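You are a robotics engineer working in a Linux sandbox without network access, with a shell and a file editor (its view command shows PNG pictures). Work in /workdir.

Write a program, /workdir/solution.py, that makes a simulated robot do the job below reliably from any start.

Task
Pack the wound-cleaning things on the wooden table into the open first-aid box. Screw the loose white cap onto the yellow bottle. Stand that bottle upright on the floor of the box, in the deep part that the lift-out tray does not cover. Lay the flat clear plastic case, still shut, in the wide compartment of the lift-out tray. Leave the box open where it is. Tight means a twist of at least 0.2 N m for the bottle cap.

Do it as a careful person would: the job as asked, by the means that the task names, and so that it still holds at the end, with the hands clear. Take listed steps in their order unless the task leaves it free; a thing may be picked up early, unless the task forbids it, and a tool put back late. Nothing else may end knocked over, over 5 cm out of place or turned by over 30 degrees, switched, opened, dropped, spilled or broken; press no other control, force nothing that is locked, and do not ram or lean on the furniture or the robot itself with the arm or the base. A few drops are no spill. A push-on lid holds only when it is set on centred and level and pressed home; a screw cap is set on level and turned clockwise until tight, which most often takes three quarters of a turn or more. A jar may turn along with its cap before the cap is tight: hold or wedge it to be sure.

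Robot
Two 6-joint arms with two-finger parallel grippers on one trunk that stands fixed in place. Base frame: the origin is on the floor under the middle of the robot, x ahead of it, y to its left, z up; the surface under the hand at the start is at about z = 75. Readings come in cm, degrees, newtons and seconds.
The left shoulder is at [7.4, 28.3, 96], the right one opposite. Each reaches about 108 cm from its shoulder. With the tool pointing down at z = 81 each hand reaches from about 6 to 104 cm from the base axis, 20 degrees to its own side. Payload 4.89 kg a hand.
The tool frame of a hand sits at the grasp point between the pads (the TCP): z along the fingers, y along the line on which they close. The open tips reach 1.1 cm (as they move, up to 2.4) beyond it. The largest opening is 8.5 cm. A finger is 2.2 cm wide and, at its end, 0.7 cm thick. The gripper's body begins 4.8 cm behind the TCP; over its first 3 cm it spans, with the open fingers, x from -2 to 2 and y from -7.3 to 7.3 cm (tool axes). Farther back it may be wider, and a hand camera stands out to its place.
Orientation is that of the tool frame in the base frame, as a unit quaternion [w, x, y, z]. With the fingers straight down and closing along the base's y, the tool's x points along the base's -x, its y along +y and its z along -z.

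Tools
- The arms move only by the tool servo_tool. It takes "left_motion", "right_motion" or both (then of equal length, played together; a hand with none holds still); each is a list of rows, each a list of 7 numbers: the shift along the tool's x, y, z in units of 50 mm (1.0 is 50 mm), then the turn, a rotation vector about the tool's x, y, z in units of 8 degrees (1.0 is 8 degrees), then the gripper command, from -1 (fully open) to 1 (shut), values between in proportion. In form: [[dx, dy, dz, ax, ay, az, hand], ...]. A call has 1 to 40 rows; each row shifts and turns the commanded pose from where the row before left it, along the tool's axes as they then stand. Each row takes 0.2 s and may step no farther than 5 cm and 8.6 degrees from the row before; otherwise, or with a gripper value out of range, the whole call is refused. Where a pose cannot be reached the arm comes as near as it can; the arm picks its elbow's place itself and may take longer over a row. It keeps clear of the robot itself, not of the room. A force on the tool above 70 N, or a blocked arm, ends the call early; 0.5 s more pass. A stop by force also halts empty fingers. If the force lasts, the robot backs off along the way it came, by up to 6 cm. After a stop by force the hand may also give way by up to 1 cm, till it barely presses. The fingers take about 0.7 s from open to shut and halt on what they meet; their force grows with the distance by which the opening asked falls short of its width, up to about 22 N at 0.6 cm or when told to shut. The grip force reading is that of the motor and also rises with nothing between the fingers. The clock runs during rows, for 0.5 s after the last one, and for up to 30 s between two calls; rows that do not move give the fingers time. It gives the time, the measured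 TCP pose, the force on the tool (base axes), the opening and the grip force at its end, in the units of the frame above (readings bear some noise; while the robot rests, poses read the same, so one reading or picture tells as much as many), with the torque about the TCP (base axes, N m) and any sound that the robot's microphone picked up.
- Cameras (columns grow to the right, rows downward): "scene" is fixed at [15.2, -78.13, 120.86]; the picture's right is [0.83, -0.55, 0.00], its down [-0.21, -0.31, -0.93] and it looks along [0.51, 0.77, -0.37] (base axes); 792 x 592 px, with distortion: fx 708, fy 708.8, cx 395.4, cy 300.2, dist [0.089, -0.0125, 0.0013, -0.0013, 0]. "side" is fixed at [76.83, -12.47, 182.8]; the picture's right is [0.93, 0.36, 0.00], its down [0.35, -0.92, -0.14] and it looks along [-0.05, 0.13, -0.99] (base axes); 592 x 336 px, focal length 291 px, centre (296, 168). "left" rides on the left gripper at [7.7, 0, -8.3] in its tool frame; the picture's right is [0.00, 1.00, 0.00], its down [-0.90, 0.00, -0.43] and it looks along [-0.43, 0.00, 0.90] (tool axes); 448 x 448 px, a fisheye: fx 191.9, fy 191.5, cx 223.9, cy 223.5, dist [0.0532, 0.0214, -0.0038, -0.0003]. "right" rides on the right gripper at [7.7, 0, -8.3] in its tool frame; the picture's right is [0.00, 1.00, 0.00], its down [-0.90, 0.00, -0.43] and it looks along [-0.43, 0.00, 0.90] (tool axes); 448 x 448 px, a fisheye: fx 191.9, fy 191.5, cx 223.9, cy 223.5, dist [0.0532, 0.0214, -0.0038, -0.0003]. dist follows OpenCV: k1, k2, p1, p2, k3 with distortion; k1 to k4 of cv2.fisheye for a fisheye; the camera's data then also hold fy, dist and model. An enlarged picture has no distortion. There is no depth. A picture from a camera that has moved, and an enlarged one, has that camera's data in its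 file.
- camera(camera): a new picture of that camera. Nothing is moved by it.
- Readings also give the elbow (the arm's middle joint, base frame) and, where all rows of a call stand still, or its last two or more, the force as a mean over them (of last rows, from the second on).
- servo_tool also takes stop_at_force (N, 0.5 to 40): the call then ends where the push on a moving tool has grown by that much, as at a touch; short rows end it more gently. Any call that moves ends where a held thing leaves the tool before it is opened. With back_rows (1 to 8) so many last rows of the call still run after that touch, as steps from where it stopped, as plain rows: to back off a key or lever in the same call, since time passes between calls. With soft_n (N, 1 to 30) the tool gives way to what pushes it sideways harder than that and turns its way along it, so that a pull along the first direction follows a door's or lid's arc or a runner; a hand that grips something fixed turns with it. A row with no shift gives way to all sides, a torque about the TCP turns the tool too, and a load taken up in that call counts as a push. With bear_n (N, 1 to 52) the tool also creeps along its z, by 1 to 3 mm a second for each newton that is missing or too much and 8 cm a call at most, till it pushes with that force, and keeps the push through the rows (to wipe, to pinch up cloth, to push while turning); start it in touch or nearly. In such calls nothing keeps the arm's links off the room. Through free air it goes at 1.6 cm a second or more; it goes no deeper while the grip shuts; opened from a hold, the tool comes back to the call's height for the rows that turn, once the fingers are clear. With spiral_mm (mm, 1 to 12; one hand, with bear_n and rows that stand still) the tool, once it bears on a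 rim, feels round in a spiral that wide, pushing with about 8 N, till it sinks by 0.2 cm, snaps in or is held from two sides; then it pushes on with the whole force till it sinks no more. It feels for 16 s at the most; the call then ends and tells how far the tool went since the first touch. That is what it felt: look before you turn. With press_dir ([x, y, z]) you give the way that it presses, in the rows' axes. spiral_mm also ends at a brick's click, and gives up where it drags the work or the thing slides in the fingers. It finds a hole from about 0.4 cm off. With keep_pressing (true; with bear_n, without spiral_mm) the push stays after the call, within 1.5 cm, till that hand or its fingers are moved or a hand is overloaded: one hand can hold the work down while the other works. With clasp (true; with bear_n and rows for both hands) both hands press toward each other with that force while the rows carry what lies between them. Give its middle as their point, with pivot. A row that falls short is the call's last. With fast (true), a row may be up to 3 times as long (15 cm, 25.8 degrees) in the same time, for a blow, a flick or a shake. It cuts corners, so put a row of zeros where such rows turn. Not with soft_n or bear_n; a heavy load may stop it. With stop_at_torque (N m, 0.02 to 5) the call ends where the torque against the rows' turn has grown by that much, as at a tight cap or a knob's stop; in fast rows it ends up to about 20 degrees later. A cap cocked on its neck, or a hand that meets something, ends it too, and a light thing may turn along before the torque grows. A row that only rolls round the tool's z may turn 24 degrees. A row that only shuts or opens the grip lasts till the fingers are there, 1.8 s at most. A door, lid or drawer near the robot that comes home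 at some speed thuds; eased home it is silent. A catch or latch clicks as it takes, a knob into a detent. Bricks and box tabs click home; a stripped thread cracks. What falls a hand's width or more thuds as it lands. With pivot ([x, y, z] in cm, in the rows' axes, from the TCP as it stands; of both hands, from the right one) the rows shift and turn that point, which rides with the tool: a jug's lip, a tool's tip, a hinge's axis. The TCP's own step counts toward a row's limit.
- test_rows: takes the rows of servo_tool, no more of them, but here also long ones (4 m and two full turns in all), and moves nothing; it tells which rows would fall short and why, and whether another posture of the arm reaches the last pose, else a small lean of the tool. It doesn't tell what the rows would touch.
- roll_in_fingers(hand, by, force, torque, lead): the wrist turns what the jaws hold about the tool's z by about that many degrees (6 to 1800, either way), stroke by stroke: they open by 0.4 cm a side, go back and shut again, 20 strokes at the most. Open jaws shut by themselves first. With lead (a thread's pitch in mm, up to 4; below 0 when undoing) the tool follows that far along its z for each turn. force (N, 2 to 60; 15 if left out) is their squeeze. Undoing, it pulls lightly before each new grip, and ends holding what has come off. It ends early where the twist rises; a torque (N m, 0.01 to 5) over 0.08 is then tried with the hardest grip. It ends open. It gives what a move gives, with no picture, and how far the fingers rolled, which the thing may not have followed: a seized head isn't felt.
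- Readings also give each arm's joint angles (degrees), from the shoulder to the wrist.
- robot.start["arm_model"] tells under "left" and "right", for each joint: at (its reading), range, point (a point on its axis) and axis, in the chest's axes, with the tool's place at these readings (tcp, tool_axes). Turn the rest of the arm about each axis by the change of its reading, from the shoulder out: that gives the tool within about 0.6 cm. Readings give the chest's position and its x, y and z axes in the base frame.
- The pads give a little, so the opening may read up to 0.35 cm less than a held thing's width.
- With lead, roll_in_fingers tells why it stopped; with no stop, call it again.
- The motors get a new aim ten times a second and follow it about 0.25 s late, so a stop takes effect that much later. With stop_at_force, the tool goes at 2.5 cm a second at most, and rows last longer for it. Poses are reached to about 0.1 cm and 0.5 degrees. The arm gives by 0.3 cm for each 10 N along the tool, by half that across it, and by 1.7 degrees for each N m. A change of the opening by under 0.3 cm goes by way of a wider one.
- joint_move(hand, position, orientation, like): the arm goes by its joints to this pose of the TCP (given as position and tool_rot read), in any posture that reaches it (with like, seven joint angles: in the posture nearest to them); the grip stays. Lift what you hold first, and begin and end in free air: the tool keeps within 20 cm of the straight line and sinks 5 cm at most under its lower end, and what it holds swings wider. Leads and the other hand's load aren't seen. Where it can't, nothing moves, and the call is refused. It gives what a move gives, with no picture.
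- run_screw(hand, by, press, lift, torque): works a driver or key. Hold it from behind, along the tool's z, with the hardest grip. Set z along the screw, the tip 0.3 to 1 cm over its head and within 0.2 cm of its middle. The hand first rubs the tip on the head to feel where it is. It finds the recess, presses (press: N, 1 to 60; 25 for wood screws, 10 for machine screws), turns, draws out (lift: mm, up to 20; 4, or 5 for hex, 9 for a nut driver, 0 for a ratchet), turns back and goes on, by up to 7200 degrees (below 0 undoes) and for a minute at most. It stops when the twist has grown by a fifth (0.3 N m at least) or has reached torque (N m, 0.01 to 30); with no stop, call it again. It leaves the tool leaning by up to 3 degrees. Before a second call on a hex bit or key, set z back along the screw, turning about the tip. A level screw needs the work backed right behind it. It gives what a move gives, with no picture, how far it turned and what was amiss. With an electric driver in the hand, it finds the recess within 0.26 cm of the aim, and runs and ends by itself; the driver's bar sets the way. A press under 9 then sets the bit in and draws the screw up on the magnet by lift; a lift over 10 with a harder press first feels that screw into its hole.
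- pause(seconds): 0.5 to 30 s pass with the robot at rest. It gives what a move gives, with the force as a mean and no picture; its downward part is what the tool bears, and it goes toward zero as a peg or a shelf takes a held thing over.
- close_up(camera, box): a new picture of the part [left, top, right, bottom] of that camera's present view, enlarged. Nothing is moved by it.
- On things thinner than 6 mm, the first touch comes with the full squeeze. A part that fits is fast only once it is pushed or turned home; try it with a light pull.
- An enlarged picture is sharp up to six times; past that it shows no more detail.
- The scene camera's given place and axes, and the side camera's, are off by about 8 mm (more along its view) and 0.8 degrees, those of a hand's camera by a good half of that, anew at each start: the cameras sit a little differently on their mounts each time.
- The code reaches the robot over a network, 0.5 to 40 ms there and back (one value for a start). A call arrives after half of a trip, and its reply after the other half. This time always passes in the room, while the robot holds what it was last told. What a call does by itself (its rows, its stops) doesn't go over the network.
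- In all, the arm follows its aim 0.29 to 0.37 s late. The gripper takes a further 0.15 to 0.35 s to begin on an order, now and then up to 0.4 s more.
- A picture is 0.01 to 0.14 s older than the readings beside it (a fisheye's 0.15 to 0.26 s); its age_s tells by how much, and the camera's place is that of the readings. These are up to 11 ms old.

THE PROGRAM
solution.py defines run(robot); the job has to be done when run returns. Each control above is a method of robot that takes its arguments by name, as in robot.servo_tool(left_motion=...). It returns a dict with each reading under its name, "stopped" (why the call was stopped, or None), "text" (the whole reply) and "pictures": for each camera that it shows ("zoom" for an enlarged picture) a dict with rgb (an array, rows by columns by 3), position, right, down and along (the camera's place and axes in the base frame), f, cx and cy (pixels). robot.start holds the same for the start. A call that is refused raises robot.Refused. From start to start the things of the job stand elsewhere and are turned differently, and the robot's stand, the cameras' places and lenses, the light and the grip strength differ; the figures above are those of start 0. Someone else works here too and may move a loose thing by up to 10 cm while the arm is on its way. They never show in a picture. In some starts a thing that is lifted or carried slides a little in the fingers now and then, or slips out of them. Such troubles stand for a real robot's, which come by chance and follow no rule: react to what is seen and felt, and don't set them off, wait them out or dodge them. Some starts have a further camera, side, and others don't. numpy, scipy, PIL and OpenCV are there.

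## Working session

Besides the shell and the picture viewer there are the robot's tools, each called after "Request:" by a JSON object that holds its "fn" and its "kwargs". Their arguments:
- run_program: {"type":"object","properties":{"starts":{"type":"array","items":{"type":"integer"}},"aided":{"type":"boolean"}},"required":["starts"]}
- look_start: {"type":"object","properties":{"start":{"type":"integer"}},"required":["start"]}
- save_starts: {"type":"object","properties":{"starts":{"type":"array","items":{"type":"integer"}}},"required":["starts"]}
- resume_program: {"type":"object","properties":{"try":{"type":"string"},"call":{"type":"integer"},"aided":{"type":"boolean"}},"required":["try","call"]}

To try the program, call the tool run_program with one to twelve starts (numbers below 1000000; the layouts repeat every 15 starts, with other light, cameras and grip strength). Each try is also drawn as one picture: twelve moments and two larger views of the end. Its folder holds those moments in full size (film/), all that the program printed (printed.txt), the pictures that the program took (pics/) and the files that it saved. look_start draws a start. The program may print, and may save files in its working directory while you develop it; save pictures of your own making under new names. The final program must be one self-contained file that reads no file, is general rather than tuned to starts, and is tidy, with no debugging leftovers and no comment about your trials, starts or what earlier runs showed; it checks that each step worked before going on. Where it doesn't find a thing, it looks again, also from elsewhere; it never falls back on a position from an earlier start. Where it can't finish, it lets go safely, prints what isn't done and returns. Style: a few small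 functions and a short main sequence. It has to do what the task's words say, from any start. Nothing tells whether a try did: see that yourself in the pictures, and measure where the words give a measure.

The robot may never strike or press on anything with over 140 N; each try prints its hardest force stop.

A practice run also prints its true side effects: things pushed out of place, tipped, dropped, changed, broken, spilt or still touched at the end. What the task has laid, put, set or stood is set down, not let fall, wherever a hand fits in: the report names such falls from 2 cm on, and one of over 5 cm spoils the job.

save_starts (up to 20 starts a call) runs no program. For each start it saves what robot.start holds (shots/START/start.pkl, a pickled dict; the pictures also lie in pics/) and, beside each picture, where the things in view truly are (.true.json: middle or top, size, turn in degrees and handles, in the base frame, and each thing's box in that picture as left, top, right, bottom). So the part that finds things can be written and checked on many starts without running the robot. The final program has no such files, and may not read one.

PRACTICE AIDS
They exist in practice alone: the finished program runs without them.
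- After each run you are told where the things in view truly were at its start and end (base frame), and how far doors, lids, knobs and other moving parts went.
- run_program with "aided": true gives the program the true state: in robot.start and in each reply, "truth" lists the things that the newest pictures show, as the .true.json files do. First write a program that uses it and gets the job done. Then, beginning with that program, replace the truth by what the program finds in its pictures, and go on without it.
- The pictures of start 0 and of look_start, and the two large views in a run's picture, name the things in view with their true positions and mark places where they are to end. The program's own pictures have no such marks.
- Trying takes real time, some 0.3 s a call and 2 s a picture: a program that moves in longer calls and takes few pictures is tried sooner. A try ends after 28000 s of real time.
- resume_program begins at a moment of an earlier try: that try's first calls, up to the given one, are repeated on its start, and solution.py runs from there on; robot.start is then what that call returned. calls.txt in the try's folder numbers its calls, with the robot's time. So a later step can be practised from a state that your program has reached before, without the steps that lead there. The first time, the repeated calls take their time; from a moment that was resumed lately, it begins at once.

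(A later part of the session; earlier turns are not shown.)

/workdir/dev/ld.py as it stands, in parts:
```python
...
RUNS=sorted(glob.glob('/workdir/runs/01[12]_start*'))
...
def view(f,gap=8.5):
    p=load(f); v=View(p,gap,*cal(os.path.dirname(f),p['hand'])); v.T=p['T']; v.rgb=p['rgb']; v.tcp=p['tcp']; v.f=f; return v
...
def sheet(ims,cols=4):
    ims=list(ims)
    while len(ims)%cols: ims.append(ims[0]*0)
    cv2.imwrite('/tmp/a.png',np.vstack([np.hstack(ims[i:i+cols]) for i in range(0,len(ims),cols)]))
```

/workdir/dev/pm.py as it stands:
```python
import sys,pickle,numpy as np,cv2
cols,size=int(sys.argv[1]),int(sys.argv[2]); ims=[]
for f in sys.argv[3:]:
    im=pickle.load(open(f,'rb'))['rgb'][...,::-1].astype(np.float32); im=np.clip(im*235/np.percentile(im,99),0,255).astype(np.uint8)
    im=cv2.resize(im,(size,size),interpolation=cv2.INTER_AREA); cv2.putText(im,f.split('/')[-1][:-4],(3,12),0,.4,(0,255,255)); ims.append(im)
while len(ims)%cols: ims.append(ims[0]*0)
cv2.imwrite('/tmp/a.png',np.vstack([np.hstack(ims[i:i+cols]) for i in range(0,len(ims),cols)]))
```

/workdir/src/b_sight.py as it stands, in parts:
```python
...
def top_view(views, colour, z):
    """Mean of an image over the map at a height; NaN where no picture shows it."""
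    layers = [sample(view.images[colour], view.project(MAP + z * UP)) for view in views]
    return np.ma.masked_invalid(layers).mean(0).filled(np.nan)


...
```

```bash
cd /workdir && ls -la . src dev && cat src/a_head.py && cat src/b_sight.py
```

```text
.:
total 48
drwxr-xr-x  8 agent agent  4096 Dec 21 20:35 .
drwxr-xr-x 22 root  root   4096 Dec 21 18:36 ..
drwxr-xr-x  2 agent agent  4096 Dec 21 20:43 dev
drwxr-xr-x  2 agent agent  4096 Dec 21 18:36 pics
drwxr-xr-x 31 agent agent  4096 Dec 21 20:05 runs
drwxr-xr-x 17 agent agent  4096 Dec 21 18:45 shots
-rw-r--r--  1 agent agent 13880 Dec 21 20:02 solution.py
drwxr-xr-x  2 agent agent  4096 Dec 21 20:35 src
drwxr-xr-x  3 agent agent  4096 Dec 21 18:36 start0

dev:
total 96
drwxr-xr-x 2 agent agent  4096 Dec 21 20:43 .
drwxr-xr-x 8 agent agent  4096 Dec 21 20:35 ..
-rw-r--r-- 1 agent agent  3656 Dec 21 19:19 base.py
-rw-r--r-- 1 agent agent  1965 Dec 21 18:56 cal.py
-rw-r--r-- 1 agent agent  2228 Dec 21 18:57 cal2.py
-rw-r--r-- 1 agent agent  1083 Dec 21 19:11 cal3.py
-rw-r--r-- 1 agent agent 10224 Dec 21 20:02 e5.py
-rw-r--r-- 1 agent agent   632 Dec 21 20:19 events.py
-rw-r--r-- 1 agent agent  3839 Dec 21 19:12 fit.py
-rw-r--r-- 1 agent agent   805 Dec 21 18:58 fix003.pkl
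-rw-r--r-- 1 agent agent   637 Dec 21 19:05 fix004.pkl
-rw-r--r-- 1 agent agent   469 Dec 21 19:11 fix005.pkl
-rw-r--r-- 1 agent agent  1916 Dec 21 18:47 kin.py
-rw-r--r-- 1 agent agent  1758 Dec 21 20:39 ld.py
-rw-r--r-- 1 agent agent   470 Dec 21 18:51 mont.py
-rw-r--r-- 1 agent agent   522 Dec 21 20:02 pm.py
-rw-r--r-- 1 agent agent   970 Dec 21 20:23 t1.py
-rw-r--r-- 1 agent agent   142 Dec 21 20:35 t2.py
-rw-r--r-- 1 agent agent  1241 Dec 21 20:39 t3.py
-rw-r--r-- 1 agent agent   674 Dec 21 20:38 t4.py
-rw-r--r-- 1 agent agent  2415 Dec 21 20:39 t5.py
-rw-r--r-- 1 agent agent   702 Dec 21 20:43 t6.py

src:
total 24
drwxr-xr-x 2 agent agent  4096 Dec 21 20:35 .
drwxr-xr-x 8 agent agent  4096 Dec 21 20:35 ..
-rw-r--r-- 1 agent agent   844 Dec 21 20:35 a_head.py
-rw-r--r-- 1 agent agent 10962 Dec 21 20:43 b_sight.py
"""Cap the yellow bottle, stand it in the first-aid box and lay the clear case in the tray.

Lengths are in cm and angles in degrees, in the base frame unless said otherwise.
"""
import itertools
from dataclasses import dataclass

import cv2
import numpy as np
from scipy import ndimage, sparse
from scipy.optimize import least_squares
from scipy.sparse.csgraph import dijkstra
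from scipy.spatial import ConvexHull
from scipy.spatial.transform import Rotation

TABLE = 75.0
UP = np.array([0.0, 0.0, 1.0])
CELL = 0.5
MAP = np.stack(np.meshgrid(np.arange(25, 110, CELL), np.arange(-68, 62, CELL), [TABLE],
                           indexing="ij"), -1)[:, :, 0]


def turn(axes, angles):
    return Rotation.from_euler(axes, angles, degrees=True).as_matrix()


def wrap(angle, period=360):
    return (angle + period / 2) % period - period / 2


# ---------------------------------------------------------------- shapes of the things

def ring(radius, z):
    angles = np.linspace(0, 2 * np.pi, 36, endpoint=False)
    return np.c_[radius * np.cos(angles), radius * np.sin(angles), np.full(36, z)]


def oblong(length, width, corner, z):
    points = ring(corner, z) @ turn("z", 5)
    return points + np.sign(points) * (length / 2 - corner, width / 2 - corner, 0)


@dataclass(frozen=True)
class Thing:
    name: str
    parts: tuple      # convex parts, the largest first: (points, "pale" or "yellow")
    round: bool


def lathed(*profile):
    return np.vstack([ring(radius, z) for radius, z in profile])


BODY = (lathed((1.95, 0), (2.15, 0.5), (2.15, 6), (1.9, 6.8), (1.5, 7.4), (1, 7.9)), "yellow")
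BOTTLE = Thing("bottle", (BODY, (lathed((0.97, 7.8), (0.97, 9.4)), "yellow")), True)
CAPPED = Thing("capped bottle", (BODY, (lathed((1.43, 8.05), (1.43, 9.7)), "pale")), True)
CAP = Thing("cap", ((lathed((1.44, 0), (1.44, 1.7)), "pale"),), True)
CASE = Thing("case", ((np.vstack([oblong(11.95, 5.95, 0.8, 0), oblong(12.25, 6.3, 1, 2.3),
                                  oblong(12.25, 6.3, 1, 2.65)]), "pale"),), False)
BOX = Thing("box", ((np.vstack([oblong(14, 21.5, 3, 0), oblong(17.6, 25.5, 4.6, 9.5),
                                oblong(17.6, 25.5, 4.6, 10.05)]), "pale"),), False)


def placed(points, pose):
    """Points of a thing at pose = (x, y, z of its foot, yaw, pitch, roll)."""
    return points @ turn("ZYX", pose[3:]).T + pose[:3]


# ---------------------------------------------------------------- seeing

class Lens:
    """A hand camera where a picture was taken; fix is its mount's shift and turn."""

    def __init__(self, picture, fix):
        axes = np.array([picture["right"], picture["down"], picture["along"]])
        self.position = np.array(picture["position"]) + fix[:3] @ axes
        self.axes = Rotation.from_rotvec(fix[3:], degrees=True).as_matrix() @ axes
        self.focal = np.array([picture["f"], picture["fy"]])
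        self.centre = np.array([picture["cx"], picture["cy"]])
        self.dist = np.array(picture["dist"])

    def project(self, points):
        local = (points - self.position) @ self.axes.T
        off = np.linalg.norm(local[..., :2], axis=-1, keepdims=True) + 1e-9
        angle = np.arctan2(off, local[..., 2:])
        bent = angle * np.polyval([*self.dist[::-1], 1], angle ** 2)
        return local[..., :2] / off * bent * self.focal + self.centre

    def on_plane(self, pixels, z):
        flat = cv2.fisheye.undistortPoints(((pixels - self.centre) / self.focal)[None],
                                           np.eye(3), self.dist)[0]
        rays = np.c_[flat, np.ones(len(flat))] @ self.axes
        return self.position + rays * (z - self.position[2]) / rays[:, 2:]


def sample(image, pixels):
    return cv2.remap(image, pixels.astype(np.float32), None, cv2.INTER_LINEAR,
                     borderValue=np.nan)


def unhidden(picture, gap):
    """The pixels that lie inside the image circle and clear of the gripper."""
    v, u = np.indices(picture["rgb"].shape[:2]) - np.c_[[picture["cy"], picture["cx"]]][..., None]
    fingers = (v > 13) & (abs(u) > 9 * gap - 10)
    return ~fingers & (v < 100) & (np.hypot(u, v) < 214)


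def hues(picture):
    """Blue against red and green, and red against green."""
    red, green, blue = np.moveaxis(picture["rgb"].astype(np.float32) + 3, -1, 0)
    return np.stack([2 * blue / (red + green), red / green], -1)


def wood_hues(pictures):
    middle = np.concatenate([hues(p)[60:230, 110:340].reshape(-1, 2) for p in pictures])
    warm = middle[middle[:, 0] < 1.2 * np.percentile(middle[:, 0], 30)]
    return np.median(warm, 0)


class View(Lens):
    """A picture as two images that are 0 on the wood: pale things and the yellow bottle."""

    def __init__(self, picture, gap, fix, wood):
        super().__init__(picture, fix)
        pale, red = np.moveaxis(hues(picture) / wood - 1, -1, 0)
        red = cv2.GaussianBlur(red, (0, 0), 1.2)
        label = np.clip(pale, 0, 0.6) * np.clip((red + 0.06) / 0.05, 0, 1)
        yellow = np.maximum(np.clip(-pale, 0, 0.6) * (red > -0.2), label)
        yellow = ndimage.grey_closing(yellow, 5)
        hidden = np.where(unhidden(picture, gap), 0, np.nan)
        self.images = {"pale": np.float32(pale + hidden), "yellow": np.float32(yellow / 0.6 + hidden)}


def table_matches(first, second):
    """Pixels at which two pictures show the same spots of the table."""
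    step = 0.15
    x, y = first["position"][:2]
    grid = np.stack(np.meshgrid(np.arange(x - 35, x + 35, step), np.arange(y - 40, y + 40, step),
                                [TABLE + 0.3], indexing="ij"), -1)[:, :, 0]
    lenses, grains, mask = [Lens(p, np.zeros(6)) for p in (first, second)], [], True
    for picture, lens in zip((first, second), lenses):
        pixels = lens.project(grid)
        grey = np.log(np.nan_to_num(sample(picture["rgb"].mean(-1), pixels)) + 8)
        grain = cv2.GaussianBlur(grey, (0, 0), 0.8) - cv2.GaussianBlur(grey, (0, 0), 5)
        grains.append(np.clip(128 + 300 * grain, 0, 255).astype(np.uint8))
        mask = mask & (sample(np.float32(unhidden(picture, 0)), pixels) == 1)
    mask = cv2.erode(mask.astype(np.uint8), np.ones((21, 21)))
    here = cv2.goodFeaturesToTrack(grains[0], 300, 0.002, 5, mask=mask, blockSize=7)
    there = cv2.calcOpticalFlowPyrLK(*grains, here, None, winSize=(15, 15), maxLevel=2)[0]
    patches = [[cv2.getRectSubPix(grain, (15, 15), spot[0].tolist()) for spot in spots]
               for grain, spots in zip(grains, (here, there))]
    alike = [cv2.matchTemplate(a, b, cv2.TM_CCOEFF_NORMED)[0, 0] > 0.8 for a, b in zip(*patches)]
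    return [lens.project(grid[0, 0] + np.pad(spots[alike, 0, ::-1] * step, ((0, 0), (0, 1))))
            for lens, spots in zip(lenses, (here, there))]


def mount_error(pictures):
    """The camera's shift and turn on its mount that make the pictures agree on the table."""
    pairs = [(a, b, *table_matches(a, b)) for a, b in itertools.combinations(pictures, 2)]

    def misses(fix):
        return np.concatenate([Lens(b, fix).project(Lens(a, fix).on_plane(p, TABLE + 0.3)) - q
                               for a, b, p, q in pairs if len(p)]).ravel()

    fix = least_squares(misses, np.zeros(6), loss="soft_l1", f_scale=0.3).x
    return least_squares(misses, fix, loss="cauchy", f_scale=0.2).x


def outline(view, thing, pose):
    """For each part: its colour, spots on the thing's outline, and the outline's normals there."""
    pixels = [view.project(placed(points, pose)) for points, _ in thing.parts]
    hulls = [ConvexHull(p) for p in pixels]
    spacing = sum(hull.area for hull in hulls) / 100
    for (points, colour), hull in zip(thing.parts, hulls):
        corners = np.r_[hull.vertices, hull.vertices[0]]
        sides = np.diff(hull.points[corners], axis=0)
        lengths = np.linalg.norm(sides, axis=1, keepdims=True)
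        along = np.interp(np.arange(spacing / 2, hull.area, spacing),
                          np.r_[0, lengths.cumsum()], range(len(corners)))
        side, share = along.astype(int), along[:, None] % 1
        spots = points[corners[side]] * (1 - share) + points[corners[side + 1]] * share
        normals = (sides / lengths)[side, ::-1] * (1, -1)
        at = np.c_[view.project(placed(spots, pose)), np.ones(len(spots))]
        free = np.all([(at @ h.equations.T).max(1) > (-9 if h is hull else 1) for h in hulls], 0)
        if free.any():
            yield colour, spots[free], normals[free]


def edges(view, colour, spots, normals, pose, reach):
    """The picture's edges within reach of these spots; which spots show, and which lie on one."""
    pixels = view.project(placed(spots, pose))
    scale = view.focal[0] / np.linalg.norm(placed(spots, pose) - view.position, axis=1).mean()
    steps = np.arange(-reach * scale - 4, reach * scale + 4, 0.25)
    profiles = sample(view.images[colour], pixels[:, None] + steps[:, None] * normals[:, None])
    slopes = -4 * ndimage.gaussian_filter1d(profiles, 4, axis=1, order=1, truncate=2.5)[:, 10:-10]
    steps = steps[10:-10]
    seen = np.isfinite(slopes[:, len(steps) // 2])
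    slopes = np.nan_to_num(slopes) * (1 - 0.4 * (steps / steps[0]) ** 2)
    offsets, found = steps[slopes.argmax(1)], seen & (slopes.max(1) > 0.07)
    targets = pixels + offsets[:, None] * normals
    close = found & (abs(offsets) < 0.5 + 0.08 * scale)
    return (view, spots[found], targets[found], normals[found], scale), seen.sum(), close.sum()


def fit(views, thing, pose, free=None, reaches=(1.5, 0.6, 0.25, 0.15)):
    """Fit the thing's outline; gives the pose and the share of the outline that is borne out."""
    pose = np.array(pose, float)
    free = list(free or ((0, 1) if thing.round else (0, 1, 3)))

    def misses(values):
        pose[free] = values
        return np.concatenate([((view.project(placed(spots, pose)) - targets) * normals).sum(1)
                               / scale for view, spots, targets, normals, scale in found])

    for reach in (*reaches, None):
        found, seen, close = zip(*[edges(view, *part, pose, reach or 0.3)
                                   for view in views for part in outline(view, thing, pose)])
        if sum(len(f[1]) for f in found) < 20:
            return pose, 0.0
        if reach:
            pose[free] = least_squares(misses, pose[free], loss="cauchy", f_scale=reach / 4,
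                                       max_nfev=12).x
    return pose, sum(close) / max(sum(seen), 40)


def top_view(views, colour, z):
    """Mean of an image over the map at a height; NaN where no picture shows it."""
    layers = [sample(view.images[colour], view.project(MAP + z * UP)) for view in views]
    return np.ma.masked_invalid(layers).mean(0).filled(np.nan)


def guesses(views, thing, count):
    """The poses on the table at which the pictures look most like the thing."""
    points, colour = thing.parts[0]
    layers = [top_view(views, colour, z) for z in np.linspace(0.2, 0.9, 4) * points[:, 2].max()]
    match = np.clip(np.nan_to_num(layers), 0, 1).mean(0).astype(np.float32)
    yaws, scores = [0] if thing.round else range(-90, 90, 10), []
    for yaw in yaws:
        corners = placed(points, np.r_[0, 0, 0, yaw, 0, 0])[:, 1::-1] / CELL + 40
        inside = cv2.fillConvexPoly(np.zeros((81, 81), np.uint8),
                                    cv2.convexHull(corners.round().astype(np.int32)), 1)
        away = ndimage.distance_transform_edt(inside == 0) * CELL
        around = (away > 0.4) & (away < 1.6)
        scores.append(cv2.filter2D(match, -1, inside / inside.sum() - around / around.sum()))
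    best = np.max(scores, 0)
    peaks = np.argwhere((best == ndimage.maximum_filter(best, 7)) & (best > 0.15))
    peaks = sorted(map(tuple, peaks), key=lambda cell: -best[cell])[:count]
    return [np.r_[MAP[cell], yaws[np.argmax([s[cell] for s in scores])], 0, 0] for cell in peaks]
```

```bash
cd /workdir && cat dev/base.py && cat dev/e5.py && cat dev/ld.py && cat dev/t6.py
```

```text
import numpy as np, cv2, pickle, os
from scipy.spatial.transform import Rotation as Rot
np.set_printoptions(precision=2,suppress=True,linewidth=160)
def down(yaw=0,lean=0):
    return Rot.from_euler('ZY',[yaw,180-lean],degrees=True).as_matrix()
def project(pic,P):
    P=np.atleast_2d(P)-pic['position']
    x,y,z=P@pic['right'],P@pic['down'],P@pic['along']
    if pic.get('model')=='fisheye':
        r=np.hypot(x,y)+1e-9; t=np.arctan2(r,z); k=pic['dist']
        s=t*(1+k[0]*t**2+k[1]*t**4+k[2]*t**6+k[3]*t**8)/r
        x,y=x*s,y*s
    else: x,y=x/z,y/z
    return np.stack([pic['f']*x+pic['cx'],pic.get('fy',pic['f'])*y+pic['cy']],-1)
LOG=open('log.txt','w')
def log(*a): print(*a,file=LOG,flush=True)
CAM=np.array([7.7,0,-8.3])
class Bot:
    def __init__(s,robot):
        s.r=robot; s.last=robot.start; s.grip={'left':-1,'right':-1}; s.log=[]
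    def pose(s,h):
        q=s.last[h+'_tool_rot']
        return np.array(s.last[h+'_position']),Rot.from_quat(q,scalar_first=True).as_matrix()
    def rows(s,h,p,R,step=3.,turn=7.):
        p0,R0=s.pose(h); p=np.array(p,float); R=R0 if R is None else R
        rv=Rot.from_matrix(R0.T@R).as_rotvec()
        n=max(1,int(np.ceil(max(np.linalg.norm(p-p0)/step,np.degrees(np.linalg.norm(rv))/turn))))
        out=[]
        for i in range(n):
            Ri=R0@Rot.from_rotvec(rv*i/n).as_matrix()
            out.append([*map(float,Ri.T@(p-p0)/n/5),*map(float,np.degrees(rv)/n/8),s.grip[h]])
        return out+[[0]*6+[s.grip[h]]]*2
    def servo(s,h,rows,**k):
        for i in range(0,len(rows),40):
            s.last=s.r.servo_tool(**{h+'_motion':rows[i:i+40]},**k)
            if s.last['stopped']: log('STOP',s.last['stopped']); break
        return s.last
    def move(s,h,p,R=None,step=3.,turn=7.,**k):
        s.servo(h,s.rows(h,p,R,step,turn),**k)
        a,b=s.pose(h)
        log(h,'to',np.array(p),'err',a-p,'' if R is None else np.degrees(Rot.from_matrix(b@R.T).as_rotvec()),'F',s.last[h+'_wrist_force'],'T',s.last[h+'_torque'],'gap',s.last[h+'_finger_gap'],s.last[h+'_gripper_force'],'t',s.last['time'])
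    def gap(s,h,cm,n=1):
        s.grip[h]=float(np.clip(1-2*cm/8.5,-1,1)); s.servo(h,[[0]*6+[s.grip[h]]]*n)
        log(h,'gap',cm,'->',s.last[h+'_finger_gap'],s.last[h+'_gripper_force'],'F',s.last[h+'_wrist_force'],'T',s.last[h+'_torque'])
    def cam(s,h,name):
        s.last=s.r.pause(seconds=0.7); pic=s.r.camera(camera=h)['pictures'][h]; s.keep(pic,name); return pic
    def keep(s,pic,name):
        pickle.dump(dict(pic,state={k:v for k,v in s.last.items() if k!='pictures'}),open(name+'.pkl','wb')); cv2.imwrite(name+'.png',pic['rgb'][...,::-1])
    def zoom(s,h,pic,P,half,name):
        u,v=project(pic,P)[0]
        z=s.r.close_up(camera=h,box=[int(u-half),int(v-half),int(u+half),int(v+half)])['pictures']['zoom']
        0 and print(name,[int(u-half),int(v-half),int(u+half),int(v+half)],{k:(v if k!='rgb' else v.shape) for k,v in z.items()})
        s.keep(z,name); return z
def tr(b,*names):
    for t in b.last.get('truth',[]):
        if t['name'] in names and not (t['name']=='bottle cap' and t['centre'][1]<-5 and t['centre'][0]>80): log('      truth',t['name'],t.get('centre'),t.get('yaw'),t.get('tilt'),t.get('foot_top_z'),{k:v for k,v in t.items() if k not in ('name','centre','yaw','tilt','foot_top_z','box','size')})
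def state(b,h,tag=''):
    p,R=b.pose(h); L=b.last
    log(tag,h,p,'yaw %.1f'%np.degrees(np.arctan2(-R[0,1],R[1,1])),'j6',L[h+'_joint angles'][6],'F',L[h+'_wrist_force'],'T',L[h+'_torque'],'gap',L[h+'_finger_gap'],L[h+'_gripper_force'],'t',L['time'],[l[:230] for l in L['text'].split('\n') if not l.startswith(('left','right','chest','time'))])
from scipy import ndimage as ndi, sparse
from scipy.sparse.csgraph import dijkstra
class Slip(Exception): pass
NAMES={'bottle':'antiseptic bottle','cap':'bottle cap','case':'clear plastic case'}
class Bot2(Bot):
    def __init__(s,robot):
        super().__init__(robot); s.T={}; s.held=None; s.upd()
    def upd(s):
        for t in s.last.get('truth',[]):
            n=t['name']
            if n=='bottle cap' and 'centre' in t and t['centre'][2]>84.9 and t['centre'][1]<-5 and t['centre'][0]>80: n='other cap'
            if n in NAMES.values() and n in s.T and np.linalg.norm(np.subtract(s.T[n]['centre'],t['centre']))>.5 and not s.held: log('   MOVED',n,s.T[n]['centre'],t['centre'],s.T[n]['yaw'],t['yaw'],t['tilt'],'t',s.last['time'])
            s.T[n]=t
        if s.held:
            h,n=s.held; t=s.T[NAMES[n]]; p,R=s.pose(h); log('      held',n,R.T@(t['centre']-p),'yaw',t['yaw'],'tilt',t['tilt'],'z',t['foot_top_z'],'t',s.last['time'],'gap',s.last[h+'_finger_gap'])
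    def servo(s,h,rows,**k):
        for i in range(0,len(rows),40):
            s.last=s.r.servo_tool(**{h+'_motion':rows[i:i+40]},**k); s.upd()
            if s.last['stopped']:
                log('STOP',s.last['stopped'][:90])
                if 'left the tool' in s.last['stopped'] and s.held: raise Slip
                break
        return s.last
    def at(s,n): return np.array([*s.T[NAMES[n]]['centre'][:2],0])
    def look(s,h,name):
        s.last=s.r.pause(seconds=.7); rep=s.r.camera(camera=h); pic=rep['pictures'][h]
        if 'truth' in rep: s.last['truth']=rep['truth']
        s.upd(); s.n=getattr(s,'n',0)+1; pickle.dump(dict(pic,T=dict(s.T),tcp=s.pose(h if h!='scene' else 'left'),hand=h),open(f'{s.n:02d}_{name}.pkl','wb')); return pic
    def zoom2(s,h,pic,P,half,name):
        u,v=project(pic,P)[0]; u=np.clip(u,half,447-half); v=np.clip(v,half,447-half)
        z=s.r.close_up(camera=h,box=[int(u-half),int(v-half),int(u+half),int(v+half)])['pictures']['zoom']
        pickle.dump(dict(z,T=dict(s.T),tcp=s.pose(h),hand=h),open(f'{s.n:02d}_{name}_z.pkl','wb'))
    def clear(s,skip):
        M=np.zeros((140,220),np.uint8); px=lambda P:np.round((np.array(P)[:,1::-1]-(-60,30))*2).astype(np.int32)
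        for n,t in s.T.items():
            if n in skip or 'centre' not in t or t['centre'][2]>84: continue
            if 'corners' in t: cv2.fillPoly(M,[px(t['corners'])],1)
            elif 'size' in t and 'yaw' in t:
                a=np.radians(t['yaw']); P=np.array([[1,1],[-1,1],[-1,-1],[1,-1]])*t['size'][:2]/2@[[np.cos(a),np.sin(a)],[-np.sin(a),np.cos(a)]]+t['centre'][:2]; cv2.fillPoly(M,[px(P)],1)
        M[:12]=1
        return ndi.distance_transform_edt(M==0)/2
    def path(s,a,b,radius,skip):
        C=s.clear(skip); cost=1+3*np.maximum(radius+2-C,0)**2; idx=np.arange(C.size).reshape(C.shape); I=[];J=[];V=[]
        for dx,dy in ((0,1),(1,0),(1,1),(1,-1)):
            A=idx[1:-1,1:-1].ravel(); B=A+dx*C.shape[1]+dy; I+=[A];J+=[B];V+=[np.hypot(dx,dy)*(cost.flat[A]+cost.flat[B])]
        cell=lambda p:idx[int(round((p[0]-30)*2)),int(round((p[1]+60)*2))]
        _,pre=dijkstra(sparse.csr_matrix((np.concatenate(V),(np.concatenate(I),np.concatenate(J))),shape=(C.size,)*2),False,cell(b),True)
        P=[cell(a)]
        while P[-1]!=cell(b): P.append(pre[P[-1]])
        log('path clearance',C.flat[P].min())
        P=np.array(np.unravel_index(P,C.shape)).T/2+(30,-60); P=ndi.gaussian_filter1d(P,3,axis=0,mode='nearest')
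        return [*P[5:-3:5],np.array(b[:2])]
    def follow(s,h,P,z,R1):
        p,R0=s.pose(h); rv=Rot.from_matrix(R0.T@R1).as_rotvec()
        n=max(len(P),int(np.degrees(np.linalg.norm(rv))/7)+1); P=np.array([p[:2],*P]); t=np.linspace(0,len(P)-1,n+1)
        Q=np.c_[np.interp(t,range(len(P)),P[:,0]),np.interp(t,range(len(P)),P[:,1]),np.r_[p[2],np.full(n,z)]]
        rows=[[*map(float,(R0@Rot.from_rotvec(rv*i/n).as_matrix()).T@(Q[i+1]-Q[i])/5),*map(float,np.degrees(rv)/n/8),s.grip[h]] for i in range(n)]
        for i in range(0,n,6): s.servo(h,rows[i:i+6])

class Bad(Exception): pass
PARK={'left':(55,38,104),'right':(55,-38,104)}
def survey(b,h,eye):
    for yaw,lean in ((-70,-10),(0,-10),(70,-10),(0,-35),(0,20)):
        R=down(yaw,lean); b.move(h,eye-R@CAM,R,4); b.look(h,h+'_over')
    b.move(h,PARK[h],down(),4)
def take(b,h,n,z,lean,yawf,gap,reach,near,tag):
    b.gap(h,gap)
    for k in range(5):
        c=b.at(n); R=down(yawf(),lean); p=c+(0,0,z)-R[:,2]*reach; top=max(p[2]+near+6,b.pose(h)[0][2])
        if b.T[NAMES[n]]['tilt']>20: raise Bad(n+' tilted')
        b.move(h,(*b.pose(h)[0][:2],top),None,4); b.move(h,(*p[:2],top),R,4); b.move(h,p+(0,0,near+6),R,4); b.look(h,tag+'_hover')
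        if np.linalg.norm(b.at(n)-c)>.5: continue
        b.move(h,p+(0,0,near),R); b.look(h,tag+'_near')
        if np.linalg.norm(b.at(n)-c)>.5: continue
        b.move(h,p,R,.5,stop_at_force=3); stop=b.last['stopped']; b.look(h,tag+'_grasp')
        if stop or np.linalg.norm(b.at(n)-c)>.5: continue
        b.gap(h,0)
        if b.last[h+'_finger_gap']>2: b.held=h,n; return
        b.gap(h,gap)
    raise Bad('no grasp '+n)
def put(b,h,gap,low):
    p,R=b.pose(h); b.move(h,p-(0,0,low),R,.25,stop_at_force=3); b.held=None; b.gap(h,gap)
def retry(b,f):
    for k in range(4):
        try: return f(b)
        except Slip:
            h,n=b.held; p=b.pose(h)[0]; t=b.last['time']; b.held=None; b.move(h,(*p[:2],max(p[2]+5,95)),None); b.gap(h,8.5); b.look(h,'slipped_'+n); b.look('scene','scene'); T=b.T[NAMES[n]]
            print('slip',f.__name__,t,p,'->',T['centre'],T['tilt']); log('SLIP',T)
W=np.array([45,12.,0]); h='left'; r='right'
def bring_bottle(b):
    take(b,h,'bottle',81.8,0,lambda:0,8.5,0,4.8,'bottle'); b.move(h,b.pose(h)[0]+(0,0,.5),down())
    b.follow(h,b.path(b.at('bottle'),W,2.1,[NAMES['bottle']]),82.3,down(30)); put(b,h,8.5,1.5); b.move(h,W+(0,0,95),down(30))
RH=down(-60,-77); D=np.array([*RH[:2,2],0]); D/=np.linalg.norm(D)
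def hold(b):
    b.move(h,b.at('cap')+(0,0,95),down(57,0)); b.move(r,(50,-25,100),down(-60,0),4)
    for k in range(3):
        c=b.at('bottle'); b.move(r,c-9*D+(0,0,92),RH); b.move(r,c-9*D+(0,0,79),RH); b.look(r,'hold_hover')
        if np.linalg.norm(b.at('bottle')-c)>.5: continue
        b.move(r,c-5*D+(0,0,79),RH); b.look(r,'hold_near')
        if np.linalg.norm(b.at('bottle')-c)>.5: continue
        b.move(r,c-0.8*D+(0,0,79),RH); b.look(r,'hold_grasp'); b.gap(r,0); b.look(r,'hold_shut'); return
def set_cap(b):
    take(b,h,'cap',77.9,0,lambda:(b.T['bottle cap']['yaw']+147+90)%180-90,5.5,0,2,'cap'); b.move(h,b.pose(h)[0]+(0,0,3.3),None)
    c=b.at('bottle'); u=b.pose(h)[0]*(1,1,0)-c; u/=np.linalg.norm(u); R=down(120,0)
    b.move(h,c+u*10+(0,0,81.2),None); b.move(h,c+u*10+(0,0,89),None); b.move(h,c+(0,0,89),R); b.move(h,c+(0,0,88.3),R)
    b.look(h,'neck_left'); p=b.look(r,'neck_right'); b.zoom2(r,p,c+(0,0,84.5),60,'neck_right')
    b.move(h,c+(0,0,85),R,0.2,stop_at_force=3); state(b,h)
    b.servo(h,[[0,0,0,0,0,0,1]]*2,bear_n=8,spiral_mm=4); state(b,h); b.held=None
def screw(b):
    N=('bottle cap','antiseptic bottle'); tr(b,*N); c=b.at('bottle')
    b.servo(h,[[0,0,0,0,0,1,1]]*34,bear_n=5,stop_at_torque=0.25); state(b,h); tr(b,*N)
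    for i in range(3):
        if b.last['stopped']: break
        b.gap(h,4.5); b.servo(h,[[0,0,0,0,0,-2.25,b.grip[h]]]*10); b.gap(h,0)
        b.servo(h,[[0,0,0,0,0,.75,1]]*30,bear_n=5,stop_at_torque=0.25); state(b,h); tr(b,*N)
    for i in range(3):
        b.servo(h,[[0,0,0,0,0,.25,1]]*2+[[0,0,0,0,0,0,1]]*4); state(b,h); log('   right T',b.last['right_torque'])
    tr(b,*N); print('twist',b.last['left_torque'][2],b.last['left_gripper_force'],b.T['bottle cap']['foot_top_z'])
    b.gap(h,5.5); b.move(h,c+(0,0,95),None); b.move(h,c+(0,0,95),down(0,0)); b.look(r,'screwed'); b.gap(r,8.5); b.move(r,c-9*D+(0,0,79),RH); b.move(r,c-12*D+(0,0,95),RH); b.move(r,PARK[r],down(0,0),4)
def see_box(b):
    G=np.array(b.T['first-aid box well']['top'])*(1,1,0); R=down(0,30); b.move(h,G+(-11,8,102)-R@CAM,R,4); p=b.look(h,'box'); b.zoom2(h,p,G+(0,6,85),130,'box')
def bottle_in(b):
    see_box(b); G=np.array(b.T['first-aid box well']['top'])*(1,1,0)-(1.5,0,0); R=down(-10,22); o=-R[:,2]*1.6*(1,1,0)
    if b.T[NAMES['bottle']]['foot_top_z'][0]>75.2: return
    take(b,h,'bottle',83.75,22,lambda:-10,5.5,1.6,2.6,'capped'); p=b.pose(h)[0]; z=p[2]; b.move(h,p+(0,0,.6),R)
    F=G-(12.5,0,0); b.follow(h,b.path(b.at('bottle'),F+o,2.1,[NAMES['bottle'],'bottle cap']),z+.6,R)
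    b.move(h,F+o+(0,0,z+12),R); b.move(h,G+o+(0,0,z+12),R); b.look(h,'bover'); b.move(h,G+o+(0,0,z+2),R); put(b,h,5,3)
    b.move(h,b.pose(h)[0]+(0,0,8),R); b.look(h,'bdone')
def bring_case(b):
    b.move(h,PARK[h],down(),4); yaw=lambda:(b.T[NAMES['case']]['yaw']+90)%180-90; V=np.array([45,8.,0])
    take(b,r,'case',77.5,0,yaw,8.5,0,2.5,'caseR'); b.move(r,b.pose(r)[0]+(0,0,3.2),None)
    b.follow(r,b.path(b.at('case'),V,5,[NAMES['case'],'clear case lid']),80.7,down(0,0)); b.move(r,V+(0,0,78.2),down(0,0)); put(b,r,8.5,2); b.move(r,V+(0,0,92),down(0,0)); b.move(r,PARK[r],down(0,0),4)
def case_in(b):
    N=('clear plastic case','clear case lid','lift-out tray'); yaw=lambda:(b.T[NAMES['case']]['yaw']+90)%180-90
    if b.T[NAMES['case']]['foot_top_z'][0]>76: raise Bad('case up')
    take(b,h,'case',76.75,12,yaw,8.5,1.74,2,'caseL'); p=b.pose(h)[0]; b.look(h,'case_shut'); b.move(h,p+(0,0,3.2),None)
    G=np.array(b.T['wide tray well']['top'])*(1,1,0); R=down(b.T['wide tray well']['yaw']+90,12); off=-R[:,2]*1.74; F=G-(17,0,0); o=off*(1,1,0)
    b.follow(h,b.path(b.at('case'),F+o,4,[NAMES['case'],'clear case lid']),p[2]+3.2,R)
    b.move(h,F+off+(0,0,88.5),R); b.move(h,G+off+(0,0,88.5),R); p=b.look(h,'lover'); b.zoom2(h,p,(G[0]-1,G[1],87),130,'lover')
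    b.move(h,G+off+(0,0,85.1),R,.3,stop_at_force=3); state(b,h); b.look(h,'lin'); tr(b,*N)
    b.held=None; b.gap(h,7.3); state(b,h); tr(b,*N)
    b.move(h,G+off+(0,0,93),R); p=b.look(h,'ldone'); b.zoom2(h,p,(G[0],G[1],84),90,'ldone'); tr(b,*N); see_box(b)
def run(robot):
    b=Bot2(robot)
    b.move(r,PARK[r],down(),4); survey(b,h,np.array([62,10,104])); survey(b,r,np.array([63,-22,104]))
    try:
        for f in (bring_bottle,hold,set_cap,screw,bottle_in,bring_case,case_in): retry(b,f)
    except Bad as e: print('BAD',e)
import sys,glob,pickle,os,time
exec(open('/workdir/src/a_head.py').read()+open('/workdir/src/b_sight.py').read())
np.set_printoptions(precision=2,suppress=True,linewidth=170)
def load(f): return pickle.load(open(f,'rb'))
RUNS=sorted(glob.glob('/workdir/runs/01[12]_start*'))
def overs(d,h): return [load(f) for f in sorted(glob.glob(f'{d}/*_{h}_over.pkl'))]
def cal(d,h):
    f=f'{d}/fix_{h}.npy'
    if not os.path.exists(f): np.save(f,mount_error(overs(d,h)))
    if (d,h) not in WOOD: WOOD[d,h]=wood_hues(overs(d,h))
    return np.load(f)[:6],WOOD[d,h]
WOOD={}
def view(f,gap=8.5):
    p=load(f); v=View(p,gap,*cal(os.path.dirname(f),p['hand'])); v.T=p['T']; v.rgb=p['rgb']; v.tcp=p['tcp']; v.f=f; return v
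def true(v,n):
    t=v.T[n]; return np.array([*t['centre'][:2],t['foot_top_z'][0],t['yaw'],0,0])
def draw(v,thing,pose,half=110):
    im=v.rgb[...,::-1].astype(np.float32); im=np.clip(im*235/np.percentile(im,99),0,255).astype(np.uint8); im[np.isnan(v.images['pale'])]//=2
    k=400/(2*half); c=v.project(placed(thing.parts[0][0],pose)).mean(0); M=np.array([[k,0,200-k*c[0]],[0,k,200-k*c[1]]]); im=cv2.warpAffine(im,M,(400,400),flags=cv2.INTER_CUBIC)
    for col,sp,n in outline(v,thing,pose):
        (_,_,tg,_,_),_,_=edges(v,col,sp,n,pose,.3)
        for p in tg: cv2.circle(im,tuple(((p-c)*k+200).round().astype(int).tolist()),1,(0,255,0),-1)
        for p in v.project(placed(sp,pose)): cv2.circle(im,tuple(((p-c)*k+200).round().astype(int).tolist()),1,(0,0,255),-1)
    cv2.putText(im,'/'.join(v.f.split('/')[-2:])[4:-4],(3,12),0,.4,(0,255,255)); return im
def sheet(ims,cols=4):
    ims=list(ims)
    while len(ims)%cols: ims.append(ims[0]*0)
    cv2.imwrite('/tmp/a.png',np.vstack([np.hstack(ims[i:i+cols]) for i in range(0,len(ims),cols)]))
exec(open('/workdir/dev/ld.py').read())
for thing,name,h in ((BOTTLE,'antiseptic bottle','left'),(CAP,'bottle cap','left'),(CASE,'clear plastic case','right'),(BOX,'first-aid box','left')):
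    for d in RUNS:
        V=[view(f) for f in sorted(glob.glob(f'{d}/*_{h}_over.pkl'))]; t=time.time()
        T=true(view(glob.glob(f'{d}/*_box.pkl')[0]) if thing is BOX else V[-1],name); T[3]+=90*(thing is BOX)
        out=[]
        for g in guesses(V,thing,4):
            p,s=fit(V,thing,g); e=np.linalg.norm((p-T)[:2]); out.append(f'*{np.linalg.norm((g-T)[:2]):.1f}>{e:.2f} {s:.2f}' if e<1.5 else f'({p[0]:.0f},{p[1]:.0f}) {s:.2f}')
        print(thing.name,d[-7:],' | '.join(out),round(time.time()-t,1))
```

View /workdir/start0/pics/000_scene.png

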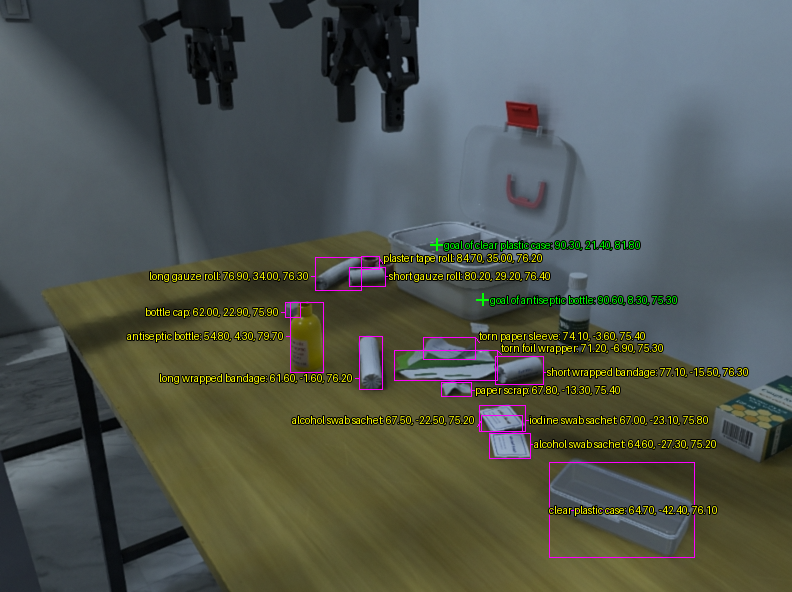

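```bash
cd /workdir && cat > dev/t7.py <<'E'
exec(open('/workdir/dev/ld.py').read())
ims=[]
for d in RUNS[:8]:
    V=[view(f) for h in ('left','right') for f in sorted(glob.glob(f'{d}/*_{h}_over.pkl'))]
    for z in (1,):
        a=top_view(V,'pale',z); y=top_view(V,'yellow',z)
        im=np.stack([a,a,a],-1)*180; im[...,0]*=1-np.clip(y,0,1); im[...,1]+=y*200; im[...,2]+=y*200
        im[np.isnan(a)]=(90,0,0)
        ims.append(cv2.resize(np.clip(im,0,255).astype(np.uint8)[::-1,::-1],None,fx=1.5,fy=1.5))
sheet(ims,4)
E
python3 dev/t7.py; python3 dev/pm.py 5 320 runs/012_start4/*_over.pkl; cp /tmp/a.png /tmp/b.png; python3 dev/t7.py
```

```text
(no output)
```

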